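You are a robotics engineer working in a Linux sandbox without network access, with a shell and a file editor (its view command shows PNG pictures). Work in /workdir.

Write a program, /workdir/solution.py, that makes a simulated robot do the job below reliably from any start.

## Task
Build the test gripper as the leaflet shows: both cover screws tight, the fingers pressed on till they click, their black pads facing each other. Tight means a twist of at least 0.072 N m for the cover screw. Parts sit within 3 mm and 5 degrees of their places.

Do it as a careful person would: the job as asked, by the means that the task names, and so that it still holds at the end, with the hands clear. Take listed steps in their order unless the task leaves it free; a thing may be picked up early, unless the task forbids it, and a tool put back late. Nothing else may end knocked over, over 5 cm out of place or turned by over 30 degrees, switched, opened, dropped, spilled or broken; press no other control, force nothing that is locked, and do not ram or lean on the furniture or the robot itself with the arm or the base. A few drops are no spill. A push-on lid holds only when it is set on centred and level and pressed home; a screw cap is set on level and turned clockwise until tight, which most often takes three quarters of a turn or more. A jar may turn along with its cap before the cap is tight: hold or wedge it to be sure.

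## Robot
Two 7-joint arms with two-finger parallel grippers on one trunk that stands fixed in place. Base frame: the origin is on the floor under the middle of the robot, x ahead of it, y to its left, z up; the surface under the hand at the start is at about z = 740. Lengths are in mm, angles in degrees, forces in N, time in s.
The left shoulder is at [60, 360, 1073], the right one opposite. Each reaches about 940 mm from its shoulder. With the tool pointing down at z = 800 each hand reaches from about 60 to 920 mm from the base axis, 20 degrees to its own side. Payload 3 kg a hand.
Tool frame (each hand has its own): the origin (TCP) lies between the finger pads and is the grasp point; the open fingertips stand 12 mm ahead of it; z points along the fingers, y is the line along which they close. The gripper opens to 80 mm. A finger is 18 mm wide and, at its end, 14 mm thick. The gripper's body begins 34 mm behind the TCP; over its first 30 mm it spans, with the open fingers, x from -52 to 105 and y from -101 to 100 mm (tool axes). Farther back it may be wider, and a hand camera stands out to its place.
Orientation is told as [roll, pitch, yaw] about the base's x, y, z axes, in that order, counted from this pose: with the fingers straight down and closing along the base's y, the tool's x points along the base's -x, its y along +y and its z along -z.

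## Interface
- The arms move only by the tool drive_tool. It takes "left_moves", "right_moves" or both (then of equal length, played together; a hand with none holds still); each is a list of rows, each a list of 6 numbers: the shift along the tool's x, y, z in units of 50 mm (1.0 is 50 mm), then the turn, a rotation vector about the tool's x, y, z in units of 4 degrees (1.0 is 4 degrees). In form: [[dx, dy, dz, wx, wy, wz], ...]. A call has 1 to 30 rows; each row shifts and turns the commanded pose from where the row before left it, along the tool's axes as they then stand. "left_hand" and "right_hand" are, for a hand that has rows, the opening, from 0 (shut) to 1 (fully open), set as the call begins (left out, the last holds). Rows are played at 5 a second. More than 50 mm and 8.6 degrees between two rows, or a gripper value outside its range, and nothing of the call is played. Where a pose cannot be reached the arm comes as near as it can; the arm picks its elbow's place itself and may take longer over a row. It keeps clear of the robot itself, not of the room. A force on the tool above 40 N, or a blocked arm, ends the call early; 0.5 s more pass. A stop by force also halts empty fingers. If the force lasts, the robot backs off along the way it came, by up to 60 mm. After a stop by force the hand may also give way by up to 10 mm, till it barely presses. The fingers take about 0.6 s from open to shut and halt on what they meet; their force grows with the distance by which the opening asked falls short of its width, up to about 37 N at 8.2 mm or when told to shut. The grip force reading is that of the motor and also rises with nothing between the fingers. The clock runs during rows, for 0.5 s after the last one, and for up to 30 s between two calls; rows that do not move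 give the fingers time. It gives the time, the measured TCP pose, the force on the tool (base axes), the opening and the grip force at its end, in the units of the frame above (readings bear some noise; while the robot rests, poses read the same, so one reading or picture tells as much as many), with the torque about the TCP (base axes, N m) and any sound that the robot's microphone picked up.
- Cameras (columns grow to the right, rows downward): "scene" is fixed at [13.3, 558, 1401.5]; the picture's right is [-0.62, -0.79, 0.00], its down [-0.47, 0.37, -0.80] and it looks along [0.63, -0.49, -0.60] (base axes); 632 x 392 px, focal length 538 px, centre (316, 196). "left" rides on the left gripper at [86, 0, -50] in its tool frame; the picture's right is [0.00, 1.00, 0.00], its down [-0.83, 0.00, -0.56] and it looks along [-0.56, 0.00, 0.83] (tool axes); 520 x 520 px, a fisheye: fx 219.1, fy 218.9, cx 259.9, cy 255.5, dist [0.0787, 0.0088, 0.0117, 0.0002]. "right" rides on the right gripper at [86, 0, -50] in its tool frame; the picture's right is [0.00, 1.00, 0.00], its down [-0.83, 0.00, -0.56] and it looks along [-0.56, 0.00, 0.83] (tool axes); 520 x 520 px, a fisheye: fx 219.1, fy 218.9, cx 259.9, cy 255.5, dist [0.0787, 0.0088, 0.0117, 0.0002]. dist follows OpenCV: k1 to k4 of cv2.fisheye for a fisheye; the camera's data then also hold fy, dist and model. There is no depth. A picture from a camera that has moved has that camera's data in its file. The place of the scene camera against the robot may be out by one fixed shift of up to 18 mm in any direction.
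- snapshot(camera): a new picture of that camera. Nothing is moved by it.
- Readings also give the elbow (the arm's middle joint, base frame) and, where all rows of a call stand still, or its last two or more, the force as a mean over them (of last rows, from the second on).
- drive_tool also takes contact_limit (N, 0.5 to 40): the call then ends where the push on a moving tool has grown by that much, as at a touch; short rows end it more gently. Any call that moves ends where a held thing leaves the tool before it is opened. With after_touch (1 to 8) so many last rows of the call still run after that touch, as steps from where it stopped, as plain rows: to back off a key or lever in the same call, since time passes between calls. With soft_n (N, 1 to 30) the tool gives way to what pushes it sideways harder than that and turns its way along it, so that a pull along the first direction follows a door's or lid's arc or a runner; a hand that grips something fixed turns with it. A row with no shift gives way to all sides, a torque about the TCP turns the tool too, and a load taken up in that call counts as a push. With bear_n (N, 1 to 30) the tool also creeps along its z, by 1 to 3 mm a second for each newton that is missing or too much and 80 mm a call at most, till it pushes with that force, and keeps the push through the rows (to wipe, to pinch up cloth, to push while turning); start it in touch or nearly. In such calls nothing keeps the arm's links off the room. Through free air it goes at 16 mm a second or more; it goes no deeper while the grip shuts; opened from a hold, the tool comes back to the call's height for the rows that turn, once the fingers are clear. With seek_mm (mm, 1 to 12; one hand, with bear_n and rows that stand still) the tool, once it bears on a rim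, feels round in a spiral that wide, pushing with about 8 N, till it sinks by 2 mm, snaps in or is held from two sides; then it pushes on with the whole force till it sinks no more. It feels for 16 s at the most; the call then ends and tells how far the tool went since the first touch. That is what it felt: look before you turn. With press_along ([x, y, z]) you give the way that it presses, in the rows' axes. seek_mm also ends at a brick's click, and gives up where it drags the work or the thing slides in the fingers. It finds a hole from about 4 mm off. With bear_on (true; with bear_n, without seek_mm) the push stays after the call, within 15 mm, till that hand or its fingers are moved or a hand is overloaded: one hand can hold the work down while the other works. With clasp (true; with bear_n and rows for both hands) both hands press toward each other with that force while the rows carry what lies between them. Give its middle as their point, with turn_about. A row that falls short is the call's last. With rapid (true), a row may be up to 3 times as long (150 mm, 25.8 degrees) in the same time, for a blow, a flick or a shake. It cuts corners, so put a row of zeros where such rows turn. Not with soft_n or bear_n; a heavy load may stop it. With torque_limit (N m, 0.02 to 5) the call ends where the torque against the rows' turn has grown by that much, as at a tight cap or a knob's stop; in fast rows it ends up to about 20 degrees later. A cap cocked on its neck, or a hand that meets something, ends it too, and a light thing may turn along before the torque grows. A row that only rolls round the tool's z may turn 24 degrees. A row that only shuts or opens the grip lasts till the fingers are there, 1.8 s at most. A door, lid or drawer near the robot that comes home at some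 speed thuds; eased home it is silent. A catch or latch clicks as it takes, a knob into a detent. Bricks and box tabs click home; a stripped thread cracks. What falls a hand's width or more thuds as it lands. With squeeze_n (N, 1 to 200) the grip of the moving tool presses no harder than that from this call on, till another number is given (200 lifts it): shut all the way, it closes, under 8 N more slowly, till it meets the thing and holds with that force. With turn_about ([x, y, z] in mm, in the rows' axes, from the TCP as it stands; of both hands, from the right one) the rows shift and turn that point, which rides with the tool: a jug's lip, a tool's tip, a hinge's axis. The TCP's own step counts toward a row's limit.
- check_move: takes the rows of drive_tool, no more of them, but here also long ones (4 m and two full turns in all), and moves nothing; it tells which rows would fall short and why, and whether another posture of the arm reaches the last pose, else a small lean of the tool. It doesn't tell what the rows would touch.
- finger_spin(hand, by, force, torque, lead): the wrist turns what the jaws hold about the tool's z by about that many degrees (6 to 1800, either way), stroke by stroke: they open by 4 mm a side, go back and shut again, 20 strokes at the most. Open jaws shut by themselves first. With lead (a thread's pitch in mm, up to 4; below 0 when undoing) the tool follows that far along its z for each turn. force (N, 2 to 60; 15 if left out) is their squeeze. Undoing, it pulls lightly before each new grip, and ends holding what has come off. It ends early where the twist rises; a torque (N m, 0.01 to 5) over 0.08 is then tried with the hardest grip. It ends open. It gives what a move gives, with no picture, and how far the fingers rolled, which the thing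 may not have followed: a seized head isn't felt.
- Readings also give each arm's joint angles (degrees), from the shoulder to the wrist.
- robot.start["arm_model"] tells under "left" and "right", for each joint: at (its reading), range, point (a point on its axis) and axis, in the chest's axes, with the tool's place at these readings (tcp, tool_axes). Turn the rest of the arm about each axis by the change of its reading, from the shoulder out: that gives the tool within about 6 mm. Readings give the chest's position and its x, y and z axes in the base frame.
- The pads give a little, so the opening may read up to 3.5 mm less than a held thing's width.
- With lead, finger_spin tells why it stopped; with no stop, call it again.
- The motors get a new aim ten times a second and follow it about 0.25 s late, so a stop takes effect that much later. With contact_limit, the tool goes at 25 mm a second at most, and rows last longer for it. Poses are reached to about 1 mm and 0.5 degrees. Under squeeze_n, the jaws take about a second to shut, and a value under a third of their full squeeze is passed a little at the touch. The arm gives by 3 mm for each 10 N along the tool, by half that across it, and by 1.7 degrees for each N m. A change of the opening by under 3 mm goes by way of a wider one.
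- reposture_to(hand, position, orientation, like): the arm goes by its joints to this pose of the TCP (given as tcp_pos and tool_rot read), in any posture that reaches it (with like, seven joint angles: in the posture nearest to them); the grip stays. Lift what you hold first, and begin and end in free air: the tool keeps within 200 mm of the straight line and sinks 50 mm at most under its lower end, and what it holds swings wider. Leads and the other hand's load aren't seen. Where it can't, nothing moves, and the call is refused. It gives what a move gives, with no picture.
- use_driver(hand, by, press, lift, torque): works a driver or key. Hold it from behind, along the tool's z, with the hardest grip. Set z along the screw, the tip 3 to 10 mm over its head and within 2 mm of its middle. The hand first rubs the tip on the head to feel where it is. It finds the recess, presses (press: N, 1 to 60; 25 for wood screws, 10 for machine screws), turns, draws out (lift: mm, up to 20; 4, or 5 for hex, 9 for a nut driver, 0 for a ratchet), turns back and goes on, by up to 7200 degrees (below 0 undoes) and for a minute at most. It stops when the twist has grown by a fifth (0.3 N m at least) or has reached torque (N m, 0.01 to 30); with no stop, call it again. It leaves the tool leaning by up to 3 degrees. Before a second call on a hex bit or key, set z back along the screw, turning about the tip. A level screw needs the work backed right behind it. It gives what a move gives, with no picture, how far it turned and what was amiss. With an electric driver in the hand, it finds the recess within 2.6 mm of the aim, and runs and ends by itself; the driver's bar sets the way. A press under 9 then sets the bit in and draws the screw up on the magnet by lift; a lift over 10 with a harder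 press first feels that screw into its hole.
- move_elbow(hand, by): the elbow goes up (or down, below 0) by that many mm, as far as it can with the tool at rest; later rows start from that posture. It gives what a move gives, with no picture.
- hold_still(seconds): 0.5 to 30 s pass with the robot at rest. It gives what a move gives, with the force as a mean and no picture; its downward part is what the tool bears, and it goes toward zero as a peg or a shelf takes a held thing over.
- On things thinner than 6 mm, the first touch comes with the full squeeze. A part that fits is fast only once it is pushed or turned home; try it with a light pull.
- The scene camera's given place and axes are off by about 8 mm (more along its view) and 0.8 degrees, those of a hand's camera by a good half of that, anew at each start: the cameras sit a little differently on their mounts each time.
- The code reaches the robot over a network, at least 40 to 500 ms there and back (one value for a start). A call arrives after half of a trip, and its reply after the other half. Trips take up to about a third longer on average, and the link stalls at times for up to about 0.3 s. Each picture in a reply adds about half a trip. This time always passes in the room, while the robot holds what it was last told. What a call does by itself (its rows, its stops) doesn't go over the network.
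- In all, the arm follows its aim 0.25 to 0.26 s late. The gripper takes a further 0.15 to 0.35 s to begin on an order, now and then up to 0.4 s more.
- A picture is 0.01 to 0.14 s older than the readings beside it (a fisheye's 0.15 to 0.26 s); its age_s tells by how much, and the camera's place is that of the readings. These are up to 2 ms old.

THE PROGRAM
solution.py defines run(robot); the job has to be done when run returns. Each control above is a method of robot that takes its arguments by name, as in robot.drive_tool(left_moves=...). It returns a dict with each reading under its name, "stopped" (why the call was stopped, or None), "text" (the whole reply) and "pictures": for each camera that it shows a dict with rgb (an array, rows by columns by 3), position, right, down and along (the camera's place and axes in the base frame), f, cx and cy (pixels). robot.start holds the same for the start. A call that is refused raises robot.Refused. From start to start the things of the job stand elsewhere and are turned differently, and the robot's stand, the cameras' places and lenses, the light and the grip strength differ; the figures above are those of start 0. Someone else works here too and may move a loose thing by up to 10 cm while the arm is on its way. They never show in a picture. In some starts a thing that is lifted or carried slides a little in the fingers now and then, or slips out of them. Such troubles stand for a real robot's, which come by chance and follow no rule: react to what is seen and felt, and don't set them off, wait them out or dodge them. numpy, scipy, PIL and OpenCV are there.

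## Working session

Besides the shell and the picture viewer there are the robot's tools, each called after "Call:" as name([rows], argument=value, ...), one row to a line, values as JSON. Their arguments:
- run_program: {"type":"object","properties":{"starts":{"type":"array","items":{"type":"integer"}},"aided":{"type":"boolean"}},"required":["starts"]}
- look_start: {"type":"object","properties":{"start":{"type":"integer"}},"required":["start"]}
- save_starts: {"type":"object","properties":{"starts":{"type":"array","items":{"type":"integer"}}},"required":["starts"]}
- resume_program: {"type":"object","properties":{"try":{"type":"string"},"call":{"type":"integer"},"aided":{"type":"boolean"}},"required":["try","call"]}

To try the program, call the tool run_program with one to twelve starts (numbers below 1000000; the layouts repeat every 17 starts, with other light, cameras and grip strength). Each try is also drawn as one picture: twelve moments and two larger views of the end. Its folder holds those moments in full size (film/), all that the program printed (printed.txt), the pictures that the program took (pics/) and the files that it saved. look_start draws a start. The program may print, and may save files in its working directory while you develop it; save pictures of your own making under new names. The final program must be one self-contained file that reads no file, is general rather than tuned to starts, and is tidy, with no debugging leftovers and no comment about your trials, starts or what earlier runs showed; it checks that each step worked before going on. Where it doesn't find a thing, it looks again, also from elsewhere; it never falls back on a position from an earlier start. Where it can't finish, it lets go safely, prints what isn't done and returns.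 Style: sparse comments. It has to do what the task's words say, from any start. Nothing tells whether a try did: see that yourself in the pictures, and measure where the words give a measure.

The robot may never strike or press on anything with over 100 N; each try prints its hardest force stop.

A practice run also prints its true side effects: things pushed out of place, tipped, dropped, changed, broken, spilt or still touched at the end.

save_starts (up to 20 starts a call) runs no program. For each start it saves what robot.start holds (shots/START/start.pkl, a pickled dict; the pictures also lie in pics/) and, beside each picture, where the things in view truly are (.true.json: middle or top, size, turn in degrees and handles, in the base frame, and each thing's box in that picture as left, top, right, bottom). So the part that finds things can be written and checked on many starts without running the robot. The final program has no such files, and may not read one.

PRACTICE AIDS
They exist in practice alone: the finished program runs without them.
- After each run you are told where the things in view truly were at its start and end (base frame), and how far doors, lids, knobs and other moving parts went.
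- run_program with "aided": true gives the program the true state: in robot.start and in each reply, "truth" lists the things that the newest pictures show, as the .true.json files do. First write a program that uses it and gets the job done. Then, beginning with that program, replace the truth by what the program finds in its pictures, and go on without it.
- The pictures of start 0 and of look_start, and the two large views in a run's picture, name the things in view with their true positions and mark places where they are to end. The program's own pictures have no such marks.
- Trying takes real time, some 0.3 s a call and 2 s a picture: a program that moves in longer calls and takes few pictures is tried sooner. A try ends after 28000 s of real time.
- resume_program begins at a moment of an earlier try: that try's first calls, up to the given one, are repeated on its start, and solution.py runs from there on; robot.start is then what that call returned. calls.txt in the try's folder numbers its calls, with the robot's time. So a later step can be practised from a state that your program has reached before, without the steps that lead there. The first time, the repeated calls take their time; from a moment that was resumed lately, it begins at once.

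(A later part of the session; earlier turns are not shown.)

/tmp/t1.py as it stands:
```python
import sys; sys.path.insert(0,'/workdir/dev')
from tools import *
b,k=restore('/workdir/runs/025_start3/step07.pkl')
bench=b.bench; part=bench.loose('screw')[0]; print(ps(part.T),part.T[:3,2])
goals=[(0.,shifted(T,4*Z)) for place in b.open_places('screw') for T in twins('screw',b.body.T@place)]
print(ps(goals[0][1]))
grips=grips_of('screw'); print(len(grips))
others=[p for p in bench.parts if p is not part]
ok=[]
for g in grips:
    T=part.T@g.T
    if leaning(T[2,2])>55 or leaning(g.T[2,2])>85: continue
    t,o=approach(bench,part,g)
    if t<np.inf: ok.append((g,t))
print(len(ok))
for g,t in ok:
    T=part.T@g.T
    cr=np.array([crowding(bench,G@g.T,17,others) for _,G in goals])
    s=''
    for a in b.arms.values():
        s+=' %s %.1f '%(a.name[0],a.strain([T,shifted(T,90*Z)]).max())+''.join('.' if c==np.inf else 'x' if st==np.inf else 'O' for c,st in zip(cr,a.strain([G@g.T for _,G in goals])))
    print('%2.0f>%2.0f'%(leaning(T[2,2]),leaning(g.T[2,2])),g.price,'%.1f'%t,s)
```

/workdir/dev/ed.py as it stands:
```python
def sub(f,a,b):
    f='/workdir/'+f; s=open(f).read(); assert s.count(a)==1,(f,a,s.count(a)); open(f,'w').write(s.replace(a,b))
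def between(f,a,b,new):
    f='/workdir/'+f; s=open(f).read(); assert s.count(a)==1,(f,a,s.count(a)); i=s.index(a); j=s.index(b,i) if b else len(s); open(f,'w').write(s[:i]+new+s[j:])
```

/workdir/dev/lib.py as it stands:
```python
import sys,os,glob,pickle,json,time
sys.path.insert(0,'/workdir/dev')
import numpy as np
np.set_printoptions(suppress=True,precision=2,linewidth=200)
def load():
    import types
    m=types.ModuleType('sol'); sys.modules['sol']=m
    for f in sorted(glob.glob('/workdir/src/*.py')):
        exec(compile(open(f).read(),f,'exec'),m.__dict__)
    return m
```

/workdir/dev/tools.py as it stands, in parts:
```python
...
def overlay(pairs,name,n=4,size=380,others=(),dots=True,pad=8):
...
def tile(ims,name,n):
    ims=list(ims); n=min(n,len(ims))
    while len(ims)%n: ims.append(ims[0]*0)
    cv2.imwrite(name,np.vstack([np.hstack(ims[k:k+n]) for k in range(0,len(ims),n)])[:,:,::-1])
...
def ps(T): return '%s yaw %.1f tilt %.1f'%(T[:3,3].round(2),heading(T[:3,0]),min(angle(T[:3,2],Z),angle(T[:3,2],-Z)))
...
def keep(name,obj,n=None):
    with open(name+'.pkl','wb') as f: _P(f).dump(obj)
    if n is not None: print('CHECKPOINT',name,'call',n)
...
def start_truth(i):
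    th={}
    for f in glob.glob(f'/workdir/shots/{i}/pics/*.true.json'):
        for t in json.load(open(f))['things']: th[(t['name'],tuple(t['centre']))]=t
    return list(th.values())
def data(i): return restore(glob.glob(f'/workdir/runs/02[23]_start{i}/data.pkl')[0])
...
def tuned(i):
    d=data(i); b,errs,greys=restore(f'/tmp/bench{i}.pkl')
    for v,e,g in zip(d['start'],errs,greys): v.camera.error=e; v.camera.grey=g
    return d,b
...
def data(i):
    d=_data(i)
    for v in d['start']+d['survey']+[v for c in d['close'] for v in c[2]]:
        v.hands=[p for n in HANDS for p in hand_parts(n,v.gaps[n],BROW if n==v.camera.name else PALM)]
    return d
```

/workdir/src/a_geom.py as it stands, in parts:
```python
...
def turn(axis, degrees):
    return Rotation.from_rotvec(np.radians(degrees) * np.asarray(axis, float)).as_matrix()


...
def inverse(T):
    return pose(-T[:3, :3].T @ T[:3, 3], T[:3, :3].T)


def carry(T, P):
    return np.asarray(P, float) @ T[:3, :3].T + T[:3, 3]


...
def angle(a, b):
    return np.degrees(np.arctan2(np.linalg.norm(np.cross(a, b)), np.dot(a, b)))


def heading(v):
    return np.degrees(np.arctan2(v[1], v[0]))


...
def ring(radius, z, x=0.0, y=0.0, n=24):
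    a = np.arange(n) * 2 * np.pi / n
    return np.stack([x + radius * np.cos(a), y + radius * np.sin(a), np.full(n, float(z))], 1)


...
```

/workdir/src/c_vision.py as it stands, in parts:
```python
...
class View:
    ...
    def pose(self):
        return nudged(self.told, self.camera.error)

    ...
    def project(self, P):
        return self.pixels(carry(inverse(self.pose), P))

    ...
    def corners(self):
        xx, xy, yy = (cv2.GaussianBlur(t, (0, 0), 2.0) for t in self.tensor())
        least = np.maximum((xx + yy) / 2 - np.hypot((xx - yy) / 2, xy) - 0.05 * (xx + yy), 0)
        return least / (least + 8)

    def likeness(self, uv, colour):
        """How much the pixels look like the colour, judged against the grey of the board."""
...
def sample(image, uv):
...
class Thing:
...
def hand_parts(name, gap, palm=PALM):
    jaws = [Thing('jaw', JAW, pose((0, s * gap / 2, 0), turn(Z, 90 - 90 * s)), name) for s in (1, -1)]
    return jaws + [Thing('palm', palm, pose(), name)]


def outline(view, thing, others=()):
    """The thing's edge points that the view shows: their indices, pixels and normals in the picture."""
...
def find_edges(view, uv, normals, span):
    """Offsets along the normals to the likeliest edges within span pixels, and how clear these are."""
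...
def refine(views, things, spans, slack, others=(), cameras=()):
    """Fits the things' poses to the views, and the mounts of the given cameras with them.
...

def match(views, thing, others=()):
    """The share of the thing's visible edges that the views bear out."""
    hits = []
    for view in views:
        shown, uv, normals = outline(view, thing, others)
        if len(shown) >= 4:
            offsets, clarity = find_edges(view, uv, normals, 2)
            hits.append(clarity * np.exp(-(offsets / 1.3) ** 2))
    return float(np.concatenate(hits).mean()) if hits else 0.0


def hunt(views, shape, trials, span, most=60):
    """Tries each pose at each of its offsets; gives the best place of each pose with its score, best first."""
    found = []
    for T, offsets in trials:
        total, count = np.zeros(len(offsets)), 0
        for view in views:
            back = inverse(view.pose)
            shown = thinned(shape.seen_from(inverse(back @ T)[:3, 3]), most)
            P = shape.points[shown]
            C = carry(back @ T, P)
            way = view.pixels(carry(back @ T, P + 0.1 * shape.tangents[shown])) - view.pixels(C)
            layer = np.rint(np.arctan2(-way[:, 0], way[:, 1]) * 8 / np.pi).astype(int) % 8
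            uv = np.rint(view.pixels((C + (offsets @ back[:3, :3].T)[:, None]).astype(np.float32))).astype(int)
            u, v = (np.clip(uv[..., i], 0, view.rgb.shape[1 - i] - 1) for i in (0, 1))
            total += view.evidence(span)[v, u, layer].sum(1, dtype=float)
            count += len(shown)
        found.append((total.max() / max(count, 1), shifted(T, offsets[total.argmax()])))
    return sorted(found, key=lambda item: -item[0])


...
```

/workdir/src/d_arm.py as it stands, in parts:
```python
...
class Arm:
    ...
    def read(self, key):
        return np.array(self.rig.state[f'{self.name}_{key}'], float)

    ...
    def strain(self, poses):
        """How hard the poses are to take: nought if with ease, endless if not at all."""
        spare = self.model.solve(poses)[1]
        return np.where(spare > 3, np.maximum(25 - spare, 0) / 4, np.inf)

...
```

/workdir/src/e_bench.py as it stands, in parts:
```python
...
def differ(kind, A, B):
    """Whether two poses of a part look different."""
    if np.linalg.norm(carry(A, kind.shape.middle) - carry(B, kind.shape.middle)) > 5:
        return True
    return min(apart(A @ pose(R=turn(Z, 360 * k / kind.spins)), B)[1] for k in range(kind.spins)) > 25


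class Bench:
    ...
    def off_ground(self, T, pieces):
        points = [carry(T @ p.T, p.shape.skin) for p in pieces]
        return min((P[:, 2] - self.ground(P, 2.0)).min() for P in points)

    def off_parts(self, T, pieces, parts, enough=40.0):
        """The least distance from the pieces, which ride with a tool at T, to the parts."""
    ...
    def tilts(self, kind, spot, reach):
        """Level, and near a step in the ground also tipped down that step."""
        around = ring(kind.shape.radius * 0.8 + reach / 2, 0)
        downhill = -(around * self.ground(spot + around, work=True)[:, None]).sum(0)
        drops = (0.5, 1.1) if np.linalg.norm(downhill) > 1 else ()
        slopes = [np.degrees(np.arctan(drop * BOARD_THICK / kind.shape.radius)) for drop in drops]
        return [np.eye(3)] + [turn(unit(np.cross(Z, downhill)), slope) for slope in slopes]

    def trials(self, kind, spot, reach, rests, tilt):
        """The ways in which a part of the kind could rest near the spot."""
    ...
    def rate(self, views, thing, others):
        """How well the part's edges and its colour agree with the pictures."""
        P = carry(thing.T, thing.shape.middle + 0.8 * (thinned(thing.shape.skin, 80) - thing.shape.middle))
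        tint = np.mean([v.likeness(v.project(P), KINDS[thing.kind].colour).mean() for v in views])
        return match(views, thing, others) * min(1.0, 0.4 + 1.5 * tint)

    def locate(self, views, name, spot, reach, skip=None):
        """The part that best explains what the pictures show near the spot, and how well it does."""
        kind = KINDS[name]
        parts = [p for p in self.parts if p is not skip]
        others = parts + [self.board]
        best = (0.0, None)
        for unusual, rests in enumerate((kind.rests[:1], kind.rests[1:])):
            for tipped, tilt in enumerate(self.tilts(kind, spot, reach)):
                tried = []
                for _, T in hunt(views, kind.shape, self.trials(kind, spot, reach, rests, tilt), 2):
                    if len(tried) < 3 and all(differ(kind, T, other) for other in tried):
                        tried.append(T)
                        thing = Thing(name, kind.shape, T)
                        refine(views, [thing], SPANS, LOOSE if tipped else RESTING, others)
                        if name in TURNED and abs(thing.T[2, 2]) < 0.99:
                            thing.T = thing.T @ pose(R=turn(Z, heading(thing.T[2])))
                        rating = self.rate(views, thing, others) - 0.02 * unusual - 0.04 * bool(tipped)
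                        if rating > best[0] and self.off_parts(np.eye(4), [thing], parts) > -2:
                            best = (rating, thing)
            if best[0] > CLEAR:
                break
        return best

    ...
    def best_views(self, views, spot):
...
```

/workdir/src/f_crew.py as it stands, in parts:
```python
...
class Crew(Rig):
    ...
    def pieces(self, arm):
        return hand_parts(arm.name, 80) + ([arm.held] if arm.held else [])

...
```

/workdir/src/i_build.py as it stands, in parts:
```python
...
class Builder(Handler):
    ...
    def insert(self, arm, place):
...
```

```bash
cd /workdir; cat >> /tmp/t1.py <<'E'
g=ok[2][0]
for _,G in goals:
    T=G@g.T; pieces=hand_parts(None,17)
    d=[(round(bench.off_parts(T,pieces[:2],[p],10),1),round(bench.off_parts(T,pieces[2:],[p],12),1),p.kind) for p in others]
    print('%4.0f'%heading(-T[:3,2]),'%.0f'%bench.off_ground(T,pieces[2:]),[(float(a),float(b),k) for a,b,k in d if a<3 or b<5],[ '%.1f'%a.strain([T])[0] for a in b.arms.values()])
E
python /tmp/t1.py | tail -24
```

```text
 180 20 [(10.0, -10.4, 'finger'), (2.1, 12.0, 'cover')] ['inf', 'inf']
-165 20 [(10.0, -5.5, 'finger'), (1.7, 12.0, 'cover')] ['0.0', 'inf']
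-150 20 [(1.8, 12.0, 'cover')] ['0.0', 'inf']
-135 20 [(1.8, 12.0, 'cover')] ['0.0', 'inf']
-120 20 [(-1.0, 12.0, 'rack'), (1.8, 12.0, 'cover')] ['0.0', 'inf']
-105 20 [(10.0, 0.2, 'screwdriver'), (-5.5, 12.0, 'rack'), (2.0, 12.0, 'cover')] ['0.0', 'inf']
 -90 20 [(-7.0, 12.0, 'rack'), (1.9, 12.0, 'cover')] ['0.0', '0.0']
 -75 20 [(6.9, 1.4, 'body'), (10.0, 4.4, 'rack'), (-6.7, 12.0, 'rack'), (1.7, -4.2, 'cover')] ['inf', '0.0']
 -60 20 [(6.9, -2.5, 'body'), (10.0, -11.8, 'rack'), (-6.4, 12.0, 'rack'), (1.8, -8.4, 'cover'), (10.0, -8.2, 'screw')] ['inf', '0.0']
 -45 20 [(7.0, -11.4, 'body'), (10.0, 3.4, 'pinion'), (10.0, -23.8, 'rack'), (-6.8, 5.4, 'rack'), (1.7, -8.4, 'cover'), (10.0, -16.6, 'screw')] ['inf', '0.0']
 -30 20 [(7.0, -11.5, 'body'), (10.0, -2.4, 'pinion'), (10.0, -24.1, 'rack'), (-4.3, 1.9, 'rack'), (1.8, -8.4, 'cover'), (10.0, -13.5, 'screw')] ['inf', '0.0']
 -15 20 [(6.9, -11.6, 'body'), (10.0, -7.2, 'pinion'), (10.0, -22.4, 'rack'), (-1.8, -5.8, 'rack'), (1.7, -13.5, 'cover'), (10.0, -11.5, 'screw')] ['inf', '0.0']
  -0 20 [(7.0, -11.3, 'body'), (10.0, -9.0, 'pinion'), (10.0, -21.6, 'rack'), (1.8, -10.6, 'rack'), (2.1, -10.7, 'cover'), (10.0, -9.8, 'screw')] ['inf', 'inf']
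  15 20 [(6.9, -11.6, 'body'), (10.0, -7.1, 'pinion'), (10.0, -22.4, 'rack'), (-0.6, -11.1, 'rack'), (1.7, -13.5, 'cover'), (10.0, -11.5, 'screw')] ['0.0', 'inf']
  30 20 [(6.9, -11.5, 'body'), (10.0, -2.4, 'pinion'), (10.0, -24.1, 'rack'), (-3.9, -10.8, 'rack'), (1.8, -8.4, 'cover'), (10.0, -13.5, 'screw')] ['0.0', 'inf']
  45 20 [(6.9, -11.4, 'body'), (10.0, 3.4, 'pinion'), (10.0, -23.8, 'rack'), (-6.8, -5.9, 'rack'), (1.7, -8.4, 'cover'), (10.0, -16.6, 'screw')] ['0.0', 'inf']
  60 20 [(6.9, -2.5, 'body'), (10.0, -11.8, 'rack'), (-7.2, 2.9, 'rack'), (1.9, -8.4, 'cover'), (10.0, -8.2, 'screw')] ['0.0', 'inf']
  75 20 [(6.9, 1.4, 'body'), (10.0, 4.4, 'rack'), (-6.3, 8.0, 'rack'), (1.7, -4.2, 'cover')] ['0.0', 'inf']
  90 20 [(-7.0, 12.0, 'rack'), (1.9, 12.0, 'cover')] ['0.0', '0.0']
 105 20 [(10.0, -15.6, 'finger'), (10.0, -27.2, 'finger'), (-5.5, 12.0, 'rack'), (2.0, 12.0, 'cover')] ['inf', '0.0']
 120 20 [(10.0, -3.2, 'finger'), (10.0, -16.3, 'finger'), (-1.0, 12.0, 'rack'), (1.8, 12.0, 'cover')] ['inf', '0.0']
 135 20 [(10.0, -27.0, 'finger'), (1.8, 12.0, 'cover')] ['inf', '0.0']
 150 20 [(10.0, -31.7, 'finger'), (1.8, 12.0, 'cover')] ['inf', '0.0']
 165 20 [(10.0, -11.0, 'finger'), (1.7, 12.0, 'cover')] ['inf', '0.0']
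```

```bash
cd /workdir; cat > /tmp/t2.py <<'E'
import sys; sys.path.insert(0,'/workdir/dev')
from tools import *
for i in range(17):
    tr=start_truth(i); B=[t for t in tr if t['name']=='gripper kit board'][0]
    d=data(i); tr=d['truth']
    far=B['centre'][0]+159.3
    print(i,'board',B['centre'],B['yaw'],'|',[(t['name'][-6:],round(t['centre'][0]-B['centre'][0]),round(t['centre'][1]-B['centre'][1]),t['centre'][2],t['yaw'],t['tilt']) for t in tr if t['name']=='cover screw' or t['name'] in('gripper finger','pinion') and t['tilt']>3])
E
python /tmp/t2.py
```

```text
0 board [545.0, -30.0, 749.0] -90.0 | [(' screw', -115, -68, 759.0, 1.0, 0), (' screw', -9, 85, 759.0, -106.0, 0)]
1 board [550.0, -127.0, 749.0] -89.0 | [(' screw', 172, -102, 743.0, 60.0, 80), (' screw', 138, 40, 759.0, 125.0, 0)]
2 board [550.0, -155.0, 749.0] -89.0 | [('pinion', -50, 320, 749.0, 3.0, 90), (' screw', -16, -132, 759.0, 48.0, 0), ('finger', 204, 225, 751.0, -92.0, 93), (' screw', 113, 58, 759.0, 15.0, 0)]
3 board [531.0, -104.0, 749.0] -90.0 | [(' screw', -147, 88, 759.0, 46.0, 0), (' screw', -118, 17, 759.0, -17.0, 0)]Traceback (most recent call last):
  File "/tmp/t2.py", line 4, in <module>
    tr=start_truth(i); B=[t for t in tr if t['name']=='gripper kit board'][0]
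                         ~~~~~~~~~~~~~~~~~~~~~~~~~~~~~~~~~~~~~~~~~~~~~~~~~^^^
IndexError: list index out of range
```

```bash
cd /workdir; cat > /tmp/t2.py <<'E'
import sys; sys.path.insert(0,'/workdir/dev')
from tools import *
for i in range(17):
    d,b=tuned(i); tr=d['truth']; back=inverse(b.board.T)
    print(i,b.board.T[:2,3].round(),'|',[(t['name'][-6:],*carry(back,t['centre']).round().astype(int).tolist(),t['yaw'],t['tilt']) for t in tr if t['name']=='cover screw' or t['name'] in('gripper finger','pinion') and t['tilt']>3],'leaflet',(back@b.leaflet.T)[:2,3].round())
E
python /tmp/t2.py
```

```text
0 [545. -30.] | [(' screw', 68, -115, 9, 1.0, 0), (' screw', -85, -9, 9, -106.0, 0)] leaflet [ 64. 245.]
1 [ 550. -127.] | [(' screw', 105, 170, -6, 60.0, 80), (' screw', -37, 139, 10, 125.0, 0)] leaflet [-86. 232.]
2 [ 550. -155.] | [('pinion', -321, -45, 0, 3.0, 90), (' screw', 132, -18, 10, 48.0, 0), ('finger', -222, 208, 2, -92.0, 93), (' screw', -56, 114, 10, 15.0, 0)] leaflet [-111.  253.]
3 [ 531. -104.] | [(' screw', -89, -146, 10, 46.0, 0), (' screw', -18, -118, 10, -17.0, 0)] leaflet [-98. 291.]
4 [ 710. -113.] | [(' screw', 93, 83, 9, 95.0, 0), (' screw', -26, 120, 9, -71.0, 0)] leaflet [ 61. 216.]
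5 [ 582. -103.] | [(' screw', -10, 158, 9, 150.0, 0), (' screw', 37, 164, -1, 23.0, 0)] leaflet [ -5. 270.]
6 [647. -39.] | [(' screw', 106, 69, 10, -65.0, 0), (' screw', 25, 135, 10, -137.0, 0)] leaflet [-17. 247.]
7 [495. -80.] | [(' screw', 59, -124, 9, -132.0, 0), (' screw', 39, 111, 9, 145.0, 0)] leaflet [  1. 286.]
8 [545. -80.] | [(' screw', 95, 186, -1, -35.0, 0), (' screw', 4, 123, 9, 89.0, 0)] leaflet [-77. 246.]
9 [486. -50.] | [(' screw', 200, 177, -1, 80.0, 0), ('finger', -358, 95, 1, 60.0, 93), (' screw', 32, -122, 9, 148.0, 0)] leaflet [-104.  253.]
10 [645. -30.] | [(' screw', 18, 59, 10, -18.0, 0), (' screw', -126, 30, 10, 93.0, 0)] leaflet [ 37. 263.]
11 [608. -65.] | [(' screw', -76, -19, 9, -36.0, 0), (' screw', 45, 149, 9, 176.0, 0)] leaflet [-49. 232.]
12 [583. -47.] | [(' screw', 99, 86, 9, -42.0, 0), (' screw', 219, -16, 9, -65.0, 0)] leaflet [ 68. 239.]
13 [490. -24.] | [('pinion', -276, 170, 1, 90.0, 35), ('finger', -355, 112, 2, -12.0, 93), (' screw', -50, 67, 10, 10.0, 0), (' screw', 58, 14, 10, 21.0, 0)] leaflet [-47. 275.]
14 [597. -76.] | [('pinion', -319, -91, 1, -146.0, 36), (' screw', -72, 125, 10, -33.0, 0), (' screw', -30, 166, 0, -104.0, 0)] leaflet [ 33. 272.]
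15 [684. -39.] | [(' screw', 15, -58, 9, -108.0, 0), (' screw', 113, 97, 9, -139.0, 0)] leaflet [ 37. 284.]
16 [595. -30.] | [(' screw', -90, -150, 10, 160.0, 0), (' screw', -15, -112, 10, 34.0, 0)] leaflet [-69. 255.]
```

```bash
cd /workdir; cat > /tmp/t3.py <<'E'
import sys; sys.path.insert(0,'/workdir/dev')
from tools import *
ims=[]
for i in (1,5,14):
    d,b=tuned(i); back=inverse(b.board.T)
    for kind,t,views in d['close']:
        if kind=='screw' and t['centre'][2]<752:
            b.parts=[p for p in b.parts if p.kind!='screw']
            r,th=b.locate(views,'screw',np.array(t['centre']),10); print(i,r,ps(back@th.T),(back@th.T)[:3,2],len(views))
            ims+=[(v,th) for v in views[:2]]+[(v,th) for v in b.best_views(d['survey'],th.middle)[:2]]
overlay(ims,'/tmp/s.png',4,300,dots=False,pad=40)
E
python /tmp/t3.py
```

```text
1 0.41675468284061595 [103.23 177.    -7.99] yaw 79.7 tilt 81.5 [-0.18 -0.97  0.15] 2
5 0.5350369109257443 [ 36.36 162.62 -10.01] yaw 90.0 tilt 0.1 [0. 0. 1.] 2
14 0.5698866034562806 [-29.66 168.08 -10.18] yaw 90.2 tilt 0.0 [ 0. -0.  1.] 2
```

View /tmp/s.png

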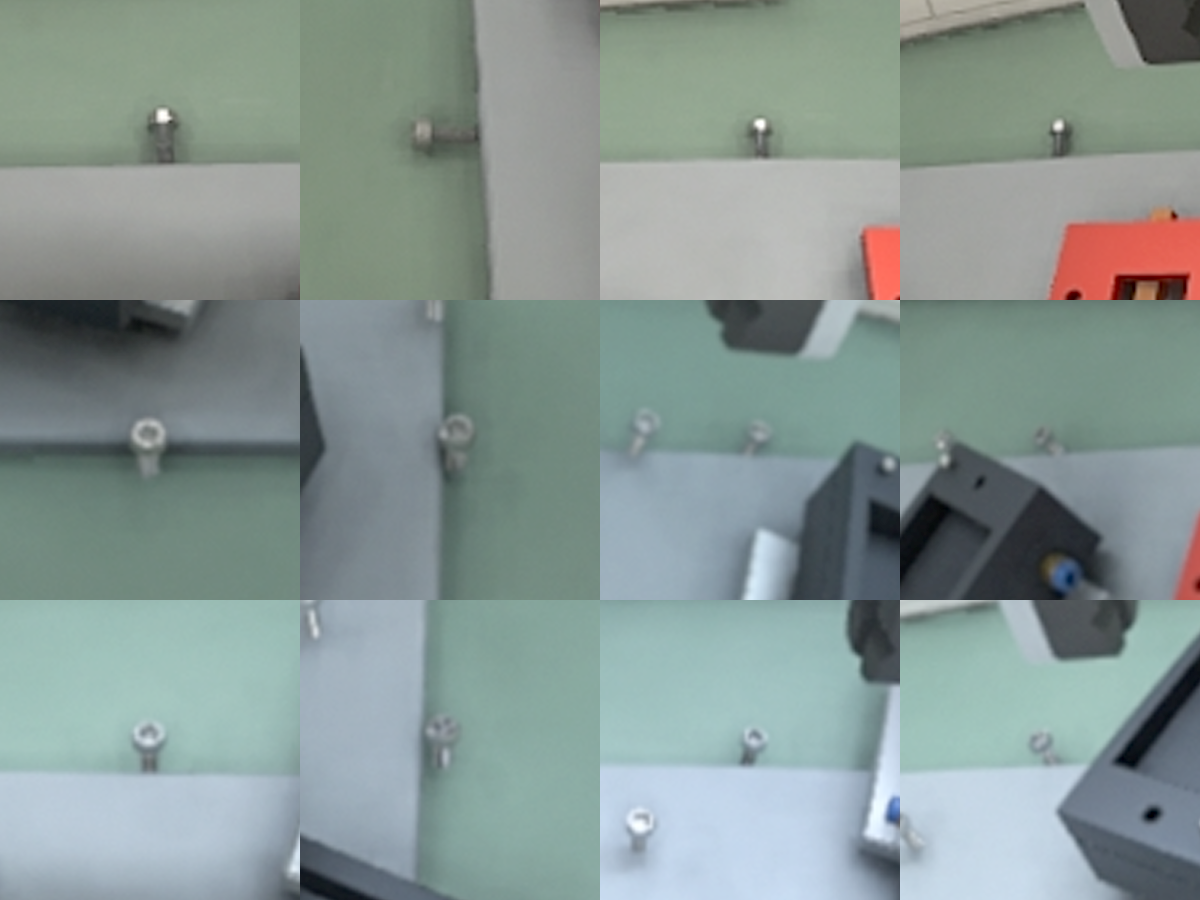

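```bash
cd /workdir; cat > /tmp/t3.py <<'E'
import sys; sys.path.insert(0,'/workdir/dev')
from tools import *
ims=[]
d,b=tuned(1); back=inverse(b.board.T); K=KINDS['screw']
for kind,t,views in d['close']:
    if kind=='screw' and t['centre'][2]<752:
        b.parts=[p for p in b.parts if p.kind!='screw']; spot=np.array(t['centre'])
        r,th=b.locate(views,'screw',spot,10); ims+=[(v,th) for v in views]
        for s,T in hunt(views,SCREW,b.trials(K,spot,10,K.rests[1:],np.eye(3)),2)[:12]:
            x=Thing('screw',SCREW,T); refine(views,[x],SPANS,RESTING,b.scenery); print('%.2f'%s,ps(back@T),(back@T)[:3,2],'%.2f %.2f'%(b.rate(views,x,b.scenery),match(views,x,b.scenery)))
        T=b.board.T@pose((105,161,-7.7),turn(Z,90)@turn(Y,81.5))
        x=Thing('screw',SCREW,T); refine(views,[x],SPANS,RESTING,b.scenery); print(ps(back@x.T),b.rate(views,x,b.scenery)); ims+=[(v,x) for v in views]
overlay(ims,'/tmp/s.png',4,300,pad=10,others=b.scenery)
E
python /tmp/t3.py
```

```text
0.27 [102.02 177.1   -7.87] yaw 88.8 tilt 81.5 [-0.02 -0.99  0.15] 0.44 0.44
0.23 [104.1  162.57  16.53] yaw -91.3 tilt 0.0 [ 0.  0. -1.] 0.40 0.40
0.22 [ 84.8  161.8   -0.35] yaw 178.8 tilt 81.5 [ 0.99 -0.02  0.15] 0.33 0.33
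0.22 [125.75 160.9    1.1 ] yaw -1.3 tilt 81.5 [-0.99  0.02  0.15] 0.32 0.32
0.21 [104.07 161.3   -7.87] yaw -91.3 tilt 81.5 [0.02 0.99 0.15] 0.39 0.39
0.21 [ 98.8  175.6    0.56] yaw 73.8 tilt 81.5 [-0.28 -0.95  0.15] 0.34 0.34
0.20 [100.07 161.76  -7.87] yaw -106.3 tilt 81.5 [0.28 0.95 0.15] 0.39 0.39
0.19 [106.9  161.61  -7.87] yaw -76.3 tilt 81.5 [-0.23  0.96  0.15] 0.42 0.42
0.18 [108.34 162.66  -7.87] yaw -61.3 tilt 81.5 [-0.48  0.87  0.15] 0.26 0.26
0.17 [ 97.47 162.9   -7.87] yaw -121.2 tilt 81.5 [0.51 0.85 0.15] 0.36 0.36
0.16 [ 85.24 164.98  -7.87] yaw -166.2 tilt 81.5 [0.96 0.23 0.15] 0.25 0.25
0.16 [108.79 176.59  -7.87] yaw 103.8 tilt 81.5 [ 0.23 -0.96  0.15] 0.35 0.35
[106.38 160.81  -7.59] yaw 93.4 tilt 81.5 0.4249152860272337
```

View /tmp/s.png

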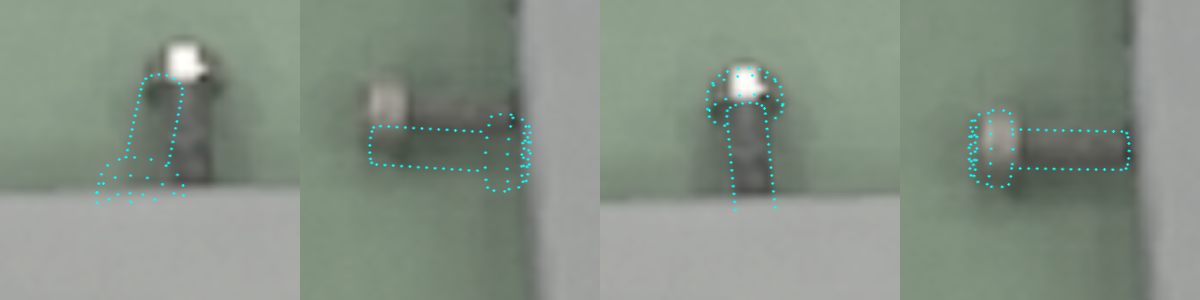

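```bash
cd /workdir; cat dev/t_find.py; cat dev/t_close.py; cat > /tmp/t4.py <<'E'
import sys; sys.path.insert(0,'/workdir/dev')
from tools import *
def odd_map(v):
    if not hasattr(v,'odd'):
        d=np.log((cv2.GaussianBlur(v.rgb,(0,0),.7)+12.)/(cv2.medianBlur(v.rgb,31)+12.)); m=d.mean(2,keepdims=True)
        p=(m[...,0]**2+9*((d-m)**2).sum(2)); v.odd=(p/(p+.12**2)).astype(np.float32)
    return v.odd
ims=[]
for i in (1,5,3,14,9,12):
    d,b=tuned(i)
    for kind,t,views in d['close']:
        if kind=='screw':
            for v in [views[0],b.best_views(d['survey'],np.array(t['centre']))[0]]:
                c=v.project(np.array(t['centre'],float)); M=np.array([[2,0,75-2*c[0]],[0,2,75-2*c[1]]])
                ims+=[cv2.warpAffine(v.rgb,M,(150,150)),cv2.warpAffine(np.repeat((odd_map(v)*255).astype(np.uint8)[...,None],3,2),M,(150,150))]
tile(ims,'/tmp/s.png',8)
E
python /tmp/t4.py
```

```text
from tools import *
def compare(p,truth):
    c=carry(p.T,p.shape.middle)+(p.T[:3,2]*2.7 if p.kind=='body' else 0); k='driver' if p.kind=='screwdriver' else p.kind
    t=min((t for t in truth if KIND[t['name']]==k),key=lambda t:np.linalg.norm(c-t['centre']))
    sp=KINDS[p.kind].spins; dy=(heading(p.T[:3,0])-t['yaw']+180/sp)%(360/sp)-180/sp if sp<9 else 0
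    if k=='driver': dy=(heading(-p.T[:3,2])-t['yaw']+180)%360-180
    tilt=angle(p.T[:3,2],Z); return c-t['centre'],dy,tilt,t['tilt']
if __name__=='__main__':
  for i in map(int,sys.argv[1:]):
    d=data(i); t0=time.time(); b=Bench(d['start']); vs=d['survey']; b.tune(vs); t1=time.time(); b.discover(vs)
    bt=[t for t in d['truth'] if 'board' in t['name']][0]
    print('== %d'%i,'board',(b.board.T[:3,3]-bt['centre']-[0,0,1]).round(1),'n',len(b.parts),'t %.1f %.1f'%(t1-t0,time.time()-t1))
    for p in b.parts:
        e,dy,tilt,tt=compare(p,d['truth'])
        if np.linalg.norm(e)>3.5 or (abs(dy)>6 and tt<45) or (abs(tilt-tt)>6 and p.kind!='screwdriver'): print('    ',p.kind,carry(p.T,p.shape.middle).round(),'err',e.round(1),'dyaw %.0f tilt %.0f true %s'%(dy,tilt,tt))
    keep(f'/tmp/bench{i}',(b,[v.camera.error for v in d['start']],[v.camera.grey for v in d['start']]))
from t_find import *
kinds=sys.argv[1].split(','); O=[]; R={}
for i in map(int,sys.argv[2:]):
    d,b=tuned(i)
    for k,t,vs in d['close']:
        k='screwdriver' if k=='driver' else k
        if k not in kinds and kinds!=['all']: continue
        c=np.array(t['centre']); old=min((p for p in b.parts if p.kind==k),key=lambda p:np.linalg.norm(carry(p.T,p.shape.middle)-c))
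        spot=carry(old.T,KINDS[k].mark) if np.linalg.norm(carry(old.T,old.shape.middle)-c)<12 else c
        r,p=b.locate(vs,k,spot+[2,-2,0],10,old); 
        if p is None: print(i,k,'none'); continue
        e,dy,tilt,tt=compare(p,d['truth']); R.setdefault(k,[]).append(np.r_[r,e,dy if tt<45 else 0,tilt if tt==0 else 0])
        bad=np.linalg.norm(e*(1,1,k!='screwdriver'))>1.8 or (abs(dy)>3 and tt<45) or (abs(tilt-tt)>3 and k!='screwdriver') or r<.45
        if bad: print(i,k,c,'r %.2f'%r,'err',e.round(1),'dyaw %.0f tilt %.0f true %s'%(dy,tilt,tt))
        if bad or tt>45 and k!='screwdriver': O+=[(v,p) for v in vs]
for k,r in R.items(): r=np.array(r); print(k,'rating',np.percentile(r[:,0],[0,20,50]),'mean',r[:,1:].mean(0),'sd',r[:,1:].std(0))
if O: overlay(O[:32],'/tmp/c_%s.png'%kinds[0],8,240,pad=14)
```

View /tmp/s.png

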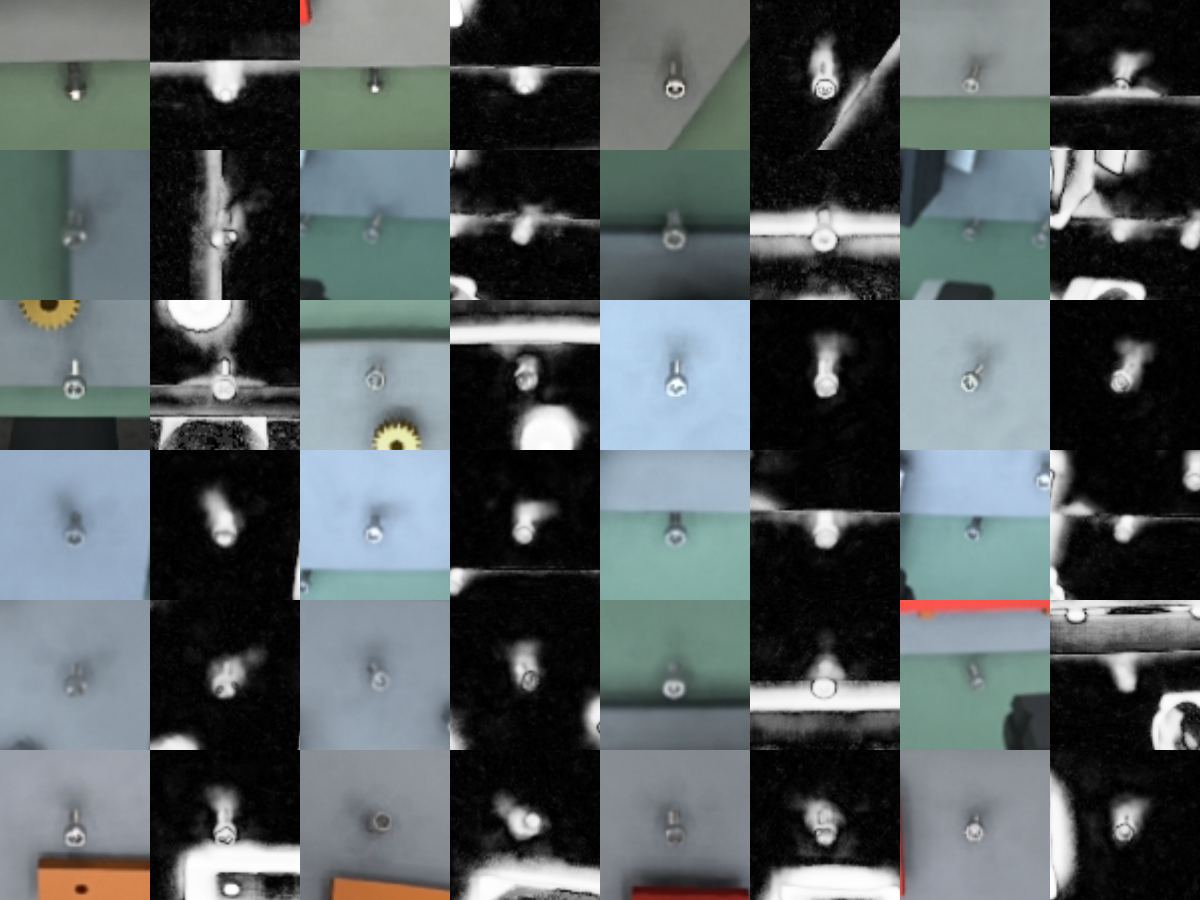

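```bash
cd /workdir/dev; python - <<'E'
from ed import *
between('src/c_vision.py','def match(views','def hunt(','''def match(views, thing, others=()):
    """The share of the thing's visible edges that the views bear out. Long lines do not count for a screw."""
    hits = []
    for view in views:
        shown, uv, normals = outline(view, thing, others)
        if len(shown) >= 4:
            offsets, clarity = find_edges(view, uv, normals, 2)
            if thing.kind == 'screw':
                onward = (np.ptp(uv, axis=0).max() + 4) * normals[:, ::-1] * (1, -1)
                clarity *= 1 - np.minimum(*(find_edges(view, uv + s * onward, normals, 4)[1] for s in (-1, 1)))
            hits.append(clarity * np.exp(-(offsets / 1.3) ** 2))
    return float(np.concatenate(hits).mean()) if hits else 0.0


''')
sub('src/e_bench.py',"if len(tried) < 3 and","if len(tried) < (7 if name == 'screw' else 3) and")
E
(python t_find.py 0 1 2 3 4 5 6 7 8 > /tmp/f1.txt &  python t_find.py 9 10 11 12 13 14 15 16 > /tmp/f2.txt; wait); cat /tmp/f1.txt /tmp/f2.txt; python t_close.py screw $(seq 0 16)
```

```text
== 0 board [-0.3 -0.3 -0.4] n 10 t 1.5 18.3
== 1 board [-0.  -0.3 -0.5] n 10 t 1.2 12.3
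     screwdriver [ 477. -298.  760.] err [-2.1  0.9 -5. ] dyaw -1 tilt 85 true 0
     screw [429. 166. 756.] err [-258.6  253.4   -3.5] dyaw 0 tilt 101 true 0
== 2 board [ 0.  -0.1 -0.6] n 10 t 1.2 14.8
     screwdriver [ 476. -326.  760.] err [-1.8  0.3 -5. ] dyaw -1 tilt 85 true 0
== 3 board [-0.2 -0.1 -0.5] n 10 t 1.4 10.2
     screwdriver [ 455. -274.  760.] err [-1.9  0.1 -4.8] dyaw -1 tilt 85 true 0
== 4 board [-0.5 -0.2 -0.5] n 10 t 1.4 12.4
     screwdriver [ 636. -283.  760.] err [-1.5  1.  -4.7] dyaw -1 tilt 85 true 0
     screw [870. 189. 743.] err [ 39.6 275.2 -16. ] dyaw 0 tilt 81 true 0
== 5 board [-0.1 -0.4 -0.3] n 10 t 1.5 15.6
     screw [ 740. -406.  743.] err [  -5.9 -264.    -5.9] dyaw 0 tilt 81 true 0
== 6 board [-0.4 -0.7 -0.6] n 10 t 1.7 8.7
== 7 board [-0.3 -0.1 -0.4] n 10 t 1.6 10.2
== 8 board [-0.3  0.1 -0.5] n 10 t 1.5 9.3
== 9 board [-0.1 -0.7 -0.2] n 10 t 1.5 17.2
     screw [644. 253. 743.] err [280.1 335.8 -15.8] dyaw 0 tilt 81 true 0
== 10 board [-0.3  0.1 -0.5] n 10 t 1.2 10.1
== 11 board [-0.5 -0.1 -0.4] n 10 t 1.4 13.0
     screw [ 754. -112.  758.] err [-2.7 -0.3 -0.7] dyaw 0 tilt 180 true 0
== 12 board [-0.1 -0.3 -0.4] n 10 t 1.3 18.7
== 13 board [-0.  -0.7 -0.5] n 10 t 1.5 14.6
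     screwdriver [ 416. -194.  760.] err [-1.7  0.7 -4.9] dyaw -1 tilt 85 true 0
== 14 board [ 0.3 -0.2 -0.5] n 10 t 1.5 12.4
== 15 board [-0.2 -0.4 -0.4] n 10 t 1.5 14.1
     screwdriver [ 612. -211.  760.] err [-1.8  0.1 -4.7] dyaw -2 tilt 85 true 0
== 16 board [-0.4 -0.3 -0.5] n 10 t 1.4 10.1
0 screw [536.  55. 759.] r 0.43 err [-0.9 -0.8 -0.4] dyaw 0 tilt 0 true 0
1 screw [ 722. -229.  743.] r 0.32 err [-1.2 -0.2  5.2] dyaw 0 tilt 107 true 80
5 screw [740. -95. 759.] r 0.45 err [ 0.4  1.  -0.3] dyaw 0 tilt 0 true 0
9 screw [364. -83. 759.] r 0.42 err [-1.2  1.6 -0.1] dyaw 0 tilt 0 true 0
9 screw [ 665. -248.  749.] r 0.43 err [-0.7  0.9  0.2] dyaw 0 tilt 0 true 0
14 screw [764. -48. 749.] r 0.41 err [ 0.4 -0.1 -0.4] dyaw 0 tilt 0 true 0
15 screw [626. -56. 759.] r 0.40 err [ 0.1 -0.8 -0.2] dyaw 0 tilt 0 true 0
15 screw [ 784. -149.  759.] r 0.37 err [-0.6  0.5 -0.7] dyaw 0 tilt 0 true 0
16 screw [483. -15. 759.] r 0.42 err [ 0.4 -0.8 -0.6] dyaw 0 tilt 0 true 0
screw rating [0.32 0.43 0.51] mean [-0.06  0.05 -0.24  0.    0.03] sd [0.72 0.67 0.96 0.   0.02]
```

```bash
cd /workdir; python - <<'E'
s=open('/tmp/t4.py').read()
a=s.index("        d=np.log("); b=s.index("    return v.odd")
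s=s[:a]+'''        I=np.log(cv2.GaussianBlur(v.rgb.astype(np.float32),(0,0),.7)+12); m=I.mean(2,keepdims=True); I=m+3*(I-m)
        def gap(d):
            return cv2.transform((I-cv2.warpAffine(I,np.c_[np.eye(2),d],I.shape[1::-1],borderMode=cv2.BORDER_REPLICATE))**2,np.full((1,3),1/3))
        p=np.min([np.maximum(gap(d),gap(-d)) for d in ring(16,0,n=48)[:24,:2]],0); v.odd=(p/(p+.08**2)).astype(np.float32)
'''+s[b:]
open('/tmp/t4.py','w').write(s)
E
time python /tmp/t4.py
```

```text
real	0m2.487s
user	0m3.366s
sys	0m0.368s
```

View /tmp/s.png

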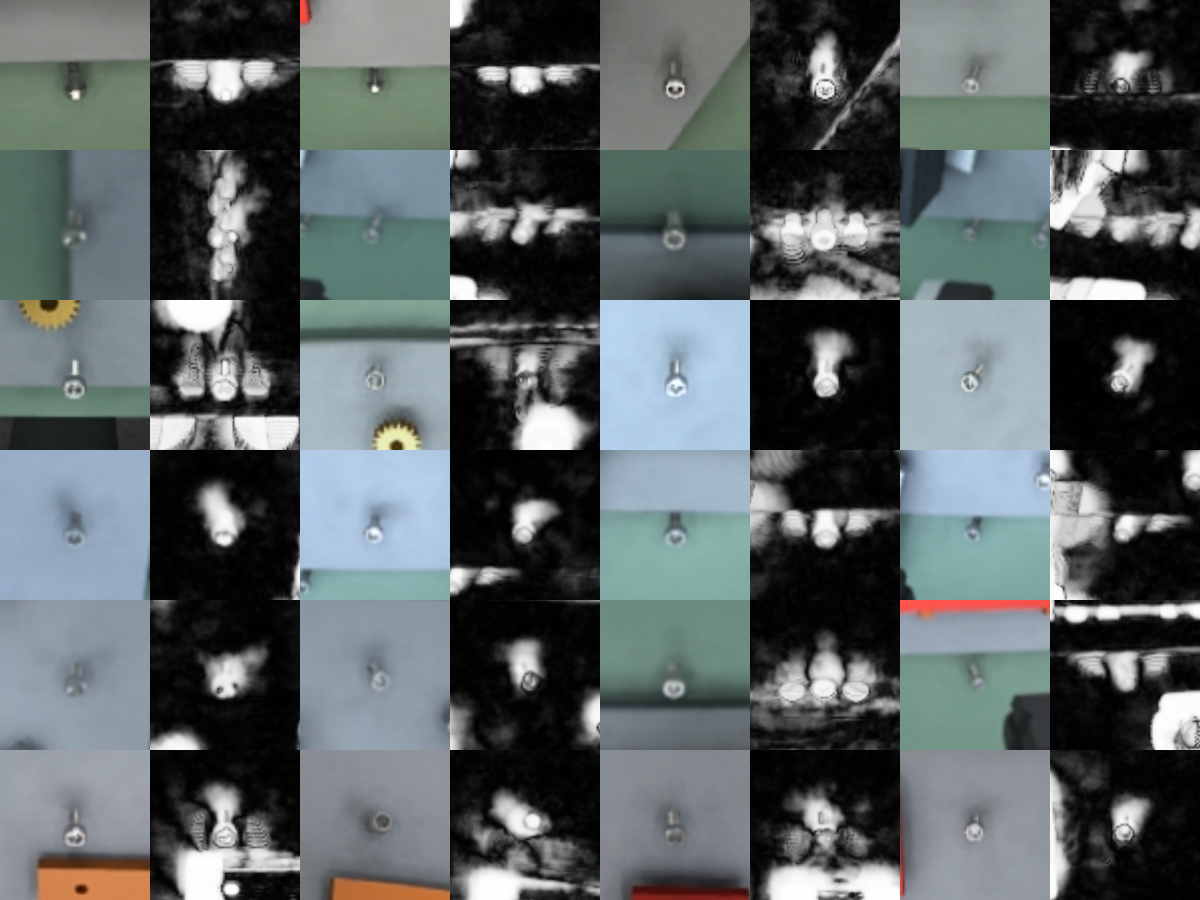

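```bash
cd /workdir/dev; cat > t_screw.py <<'E'
from tools import *
K=KINDS['screw']
def odd_map(v):
    if not hasattr(v,'odd'):
        d=np.log((cv2.GaussianBlur(v.rgb,(0,0),.7)+12.)/(cv2.medianBlur(v.rgb,31)+12.)); m=d.mean(2,keepdims=True)
        p=(m[...,0]**2+9*((d-m)**2).sum(2)); v.odd=(p/(p+.15**2)).astype(np.float32)
    return v.odd
def feats(views,t,others):
    F=[]
    for v in views:
        sh,uv,nn=outline(v,t,others)
        if len(sh)<4: continue
        off,cl=find_edges(v,uv,nn,2); h=cl*np.exp(-(off/1.3)**2)
        on=(np.ptp(uv,axis=0).max()+4)*nn[:,::-1]*(1,-1); far=np.minimum(*(find_edges(v,uv+s*on,nn,4)[1] for s in(-1,1)))
        c=v.project(t.middle); mask=np.zeros((81,81),np.uint8); o=np.rint(c)-40
        for P in (SCREW.corners[:32],SCREW.corners[32:]): cv2.fillConvexPoly(mask,cv2.convexHull(np.rint((v.project(carry(t.T,P))-o)*16).astype(np.int32)),1,8,4)
        ins=np.argwhere(cv2.erode(mask,np.ones((2,2)))>0)[:,::-1]+o; D=ndimage.distance_transform_edt(1-mask); out=np.argwhere((D>1.9)&(D<5))[:,::-1]+o
        if not len(ins): continue
        S=odd_map(v); head=t.shape.points[sh][:,2]>13.9
        F.append([len(h),h.mean(),(h*(far<.4)).mean(),sample(S,ins).mean(),sample(S,out).mean(),v.likeness(ins,'steel').mean(),sample(v.corners(),ins).mean(),sample(v.corners(),out).mean(),(h*(far<.4))[head].mean() if head.any() else 0,(h*(far<.4))[~head].mean() if (~head).any() else 0])
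    if not F: return None
    F=np.array(F); return np.r_[np.average(F[:,1:],0,F[:,0]),F[:,2].min()]
def cands(b,views,spot,reach):
    out=[]
    for un,rests in enumerate((K.rests[:1],K.rests[1:])):
        for tp,tilt in enumerate(b.tilts(K,spot,reach)):
            tried=[]
            for _,T in hunt(views,SCREW,b.trials(K,spot,reach,rests,tilt),2):
                if len(tried)<(7 if not tp else 2) and all(differ(K,T,o) for o in tried):
                    tried.append(T); t=Thing('screw',SCREW,T); refine(views,[t],SPANS,LOOSE if tp else RESTING,b.scenery); f=feats(views,t,b.scenery)
                    if f is not None: out.append((t.T,un,tp,f))
    return out
def label(T,truth):
    for t in truth:
        if t['name']=='cover screw':
            d=np.linalg.norm(carry(T,(0,0,9))-t['centre'])
            if d<3 and abs(angle(T[:3,2],Z)-t['tilt'])<10 and (t['tilt']<45 or T[0,2]>.85): return 2
            if d<16: return 1
    return 0
if __name__=='__main__':
  for i in map(int,sys.argv[1:]):
    d,b=tuned(i); b.parts=[p for p in b.parts if p.kind!='screw']; vs=d['survey']; rows=[]
    known=[b.leaflet]+[Thing('board',s,b.board.T) for s in (FITTED,LABEL)]
    seeds=b.seeds(vs,K,known); tr=[np.array(t['centre']) for t in d['truth'] if t['name']=='cover screw']
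    print(i,'ranks',[next((k for k,s in enumerate(seeds) if np.linalg.norm((s-c)[:2])<11),None) for c in tr],len(seeds),flush=True)
    for k,s in enumerate(seeds[:9]): rows+=[('survey',i,k,label(T,d['truth']),un,tp,f) for T,un,tp,f in cands(b,b.best_views(vs,s),s,9)]
    for k,(kind,t,views) in enumerate(d['close']):
        c=np.array(t['centre'],float)
        if kind=='screw':
            rows+=[('close',i,k,label(T,d['truth']),un,tp,f) for T,un,tp,f in cands(b,views,c+(2,-2,0),10)]
        for j,s in enumerate([s for s in seeds[:14] if np.linalg.norm(s-c)<70 and min(np.linalg.norm(s-x) for x in tr)>25][:2]):
            rows+=[('close',i,100+10*k+j,label(T,d['truth']),un,tp,f) for T,un,tp,f in cands(b,views,s,10)]
    keep(f'/tmp/screw{i}',rows)
E
time (python t_screw.py 0 1 2 3 4 5 6 7 8 > /tmp/f1.txt &  python t_screw.py 9 10 11 12 13 14 15 16 > /tmp/f2.txt; wait); cat /tmp/f1.txt /tmp/f2.txt
```

```text
0 ranks [0, 1] 96
1 ranks [1, 0] 103
2 ranks [0, 1] 102
3 ranks [1, 0] 103
4 ranks [0, 1] 84
5 ranks [0, 1] 89
6 ranks [0, 1] 98
7 ranks [1, 0] 106
8 ranks [1, 0] 106
9 ranks [1, 0] 106
10 ranks [0, 1] 106
11 ranks [1, 0] 91
12 ranks [0, 1] 100
13 ranks [0, 1] 112
14 ranks [1, 0] 107
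15 ranks [0, 1] 96
16 ranks [1, 0] 103
real	3m5.383s
user	6m0.845s
sys	0m0.696s
```

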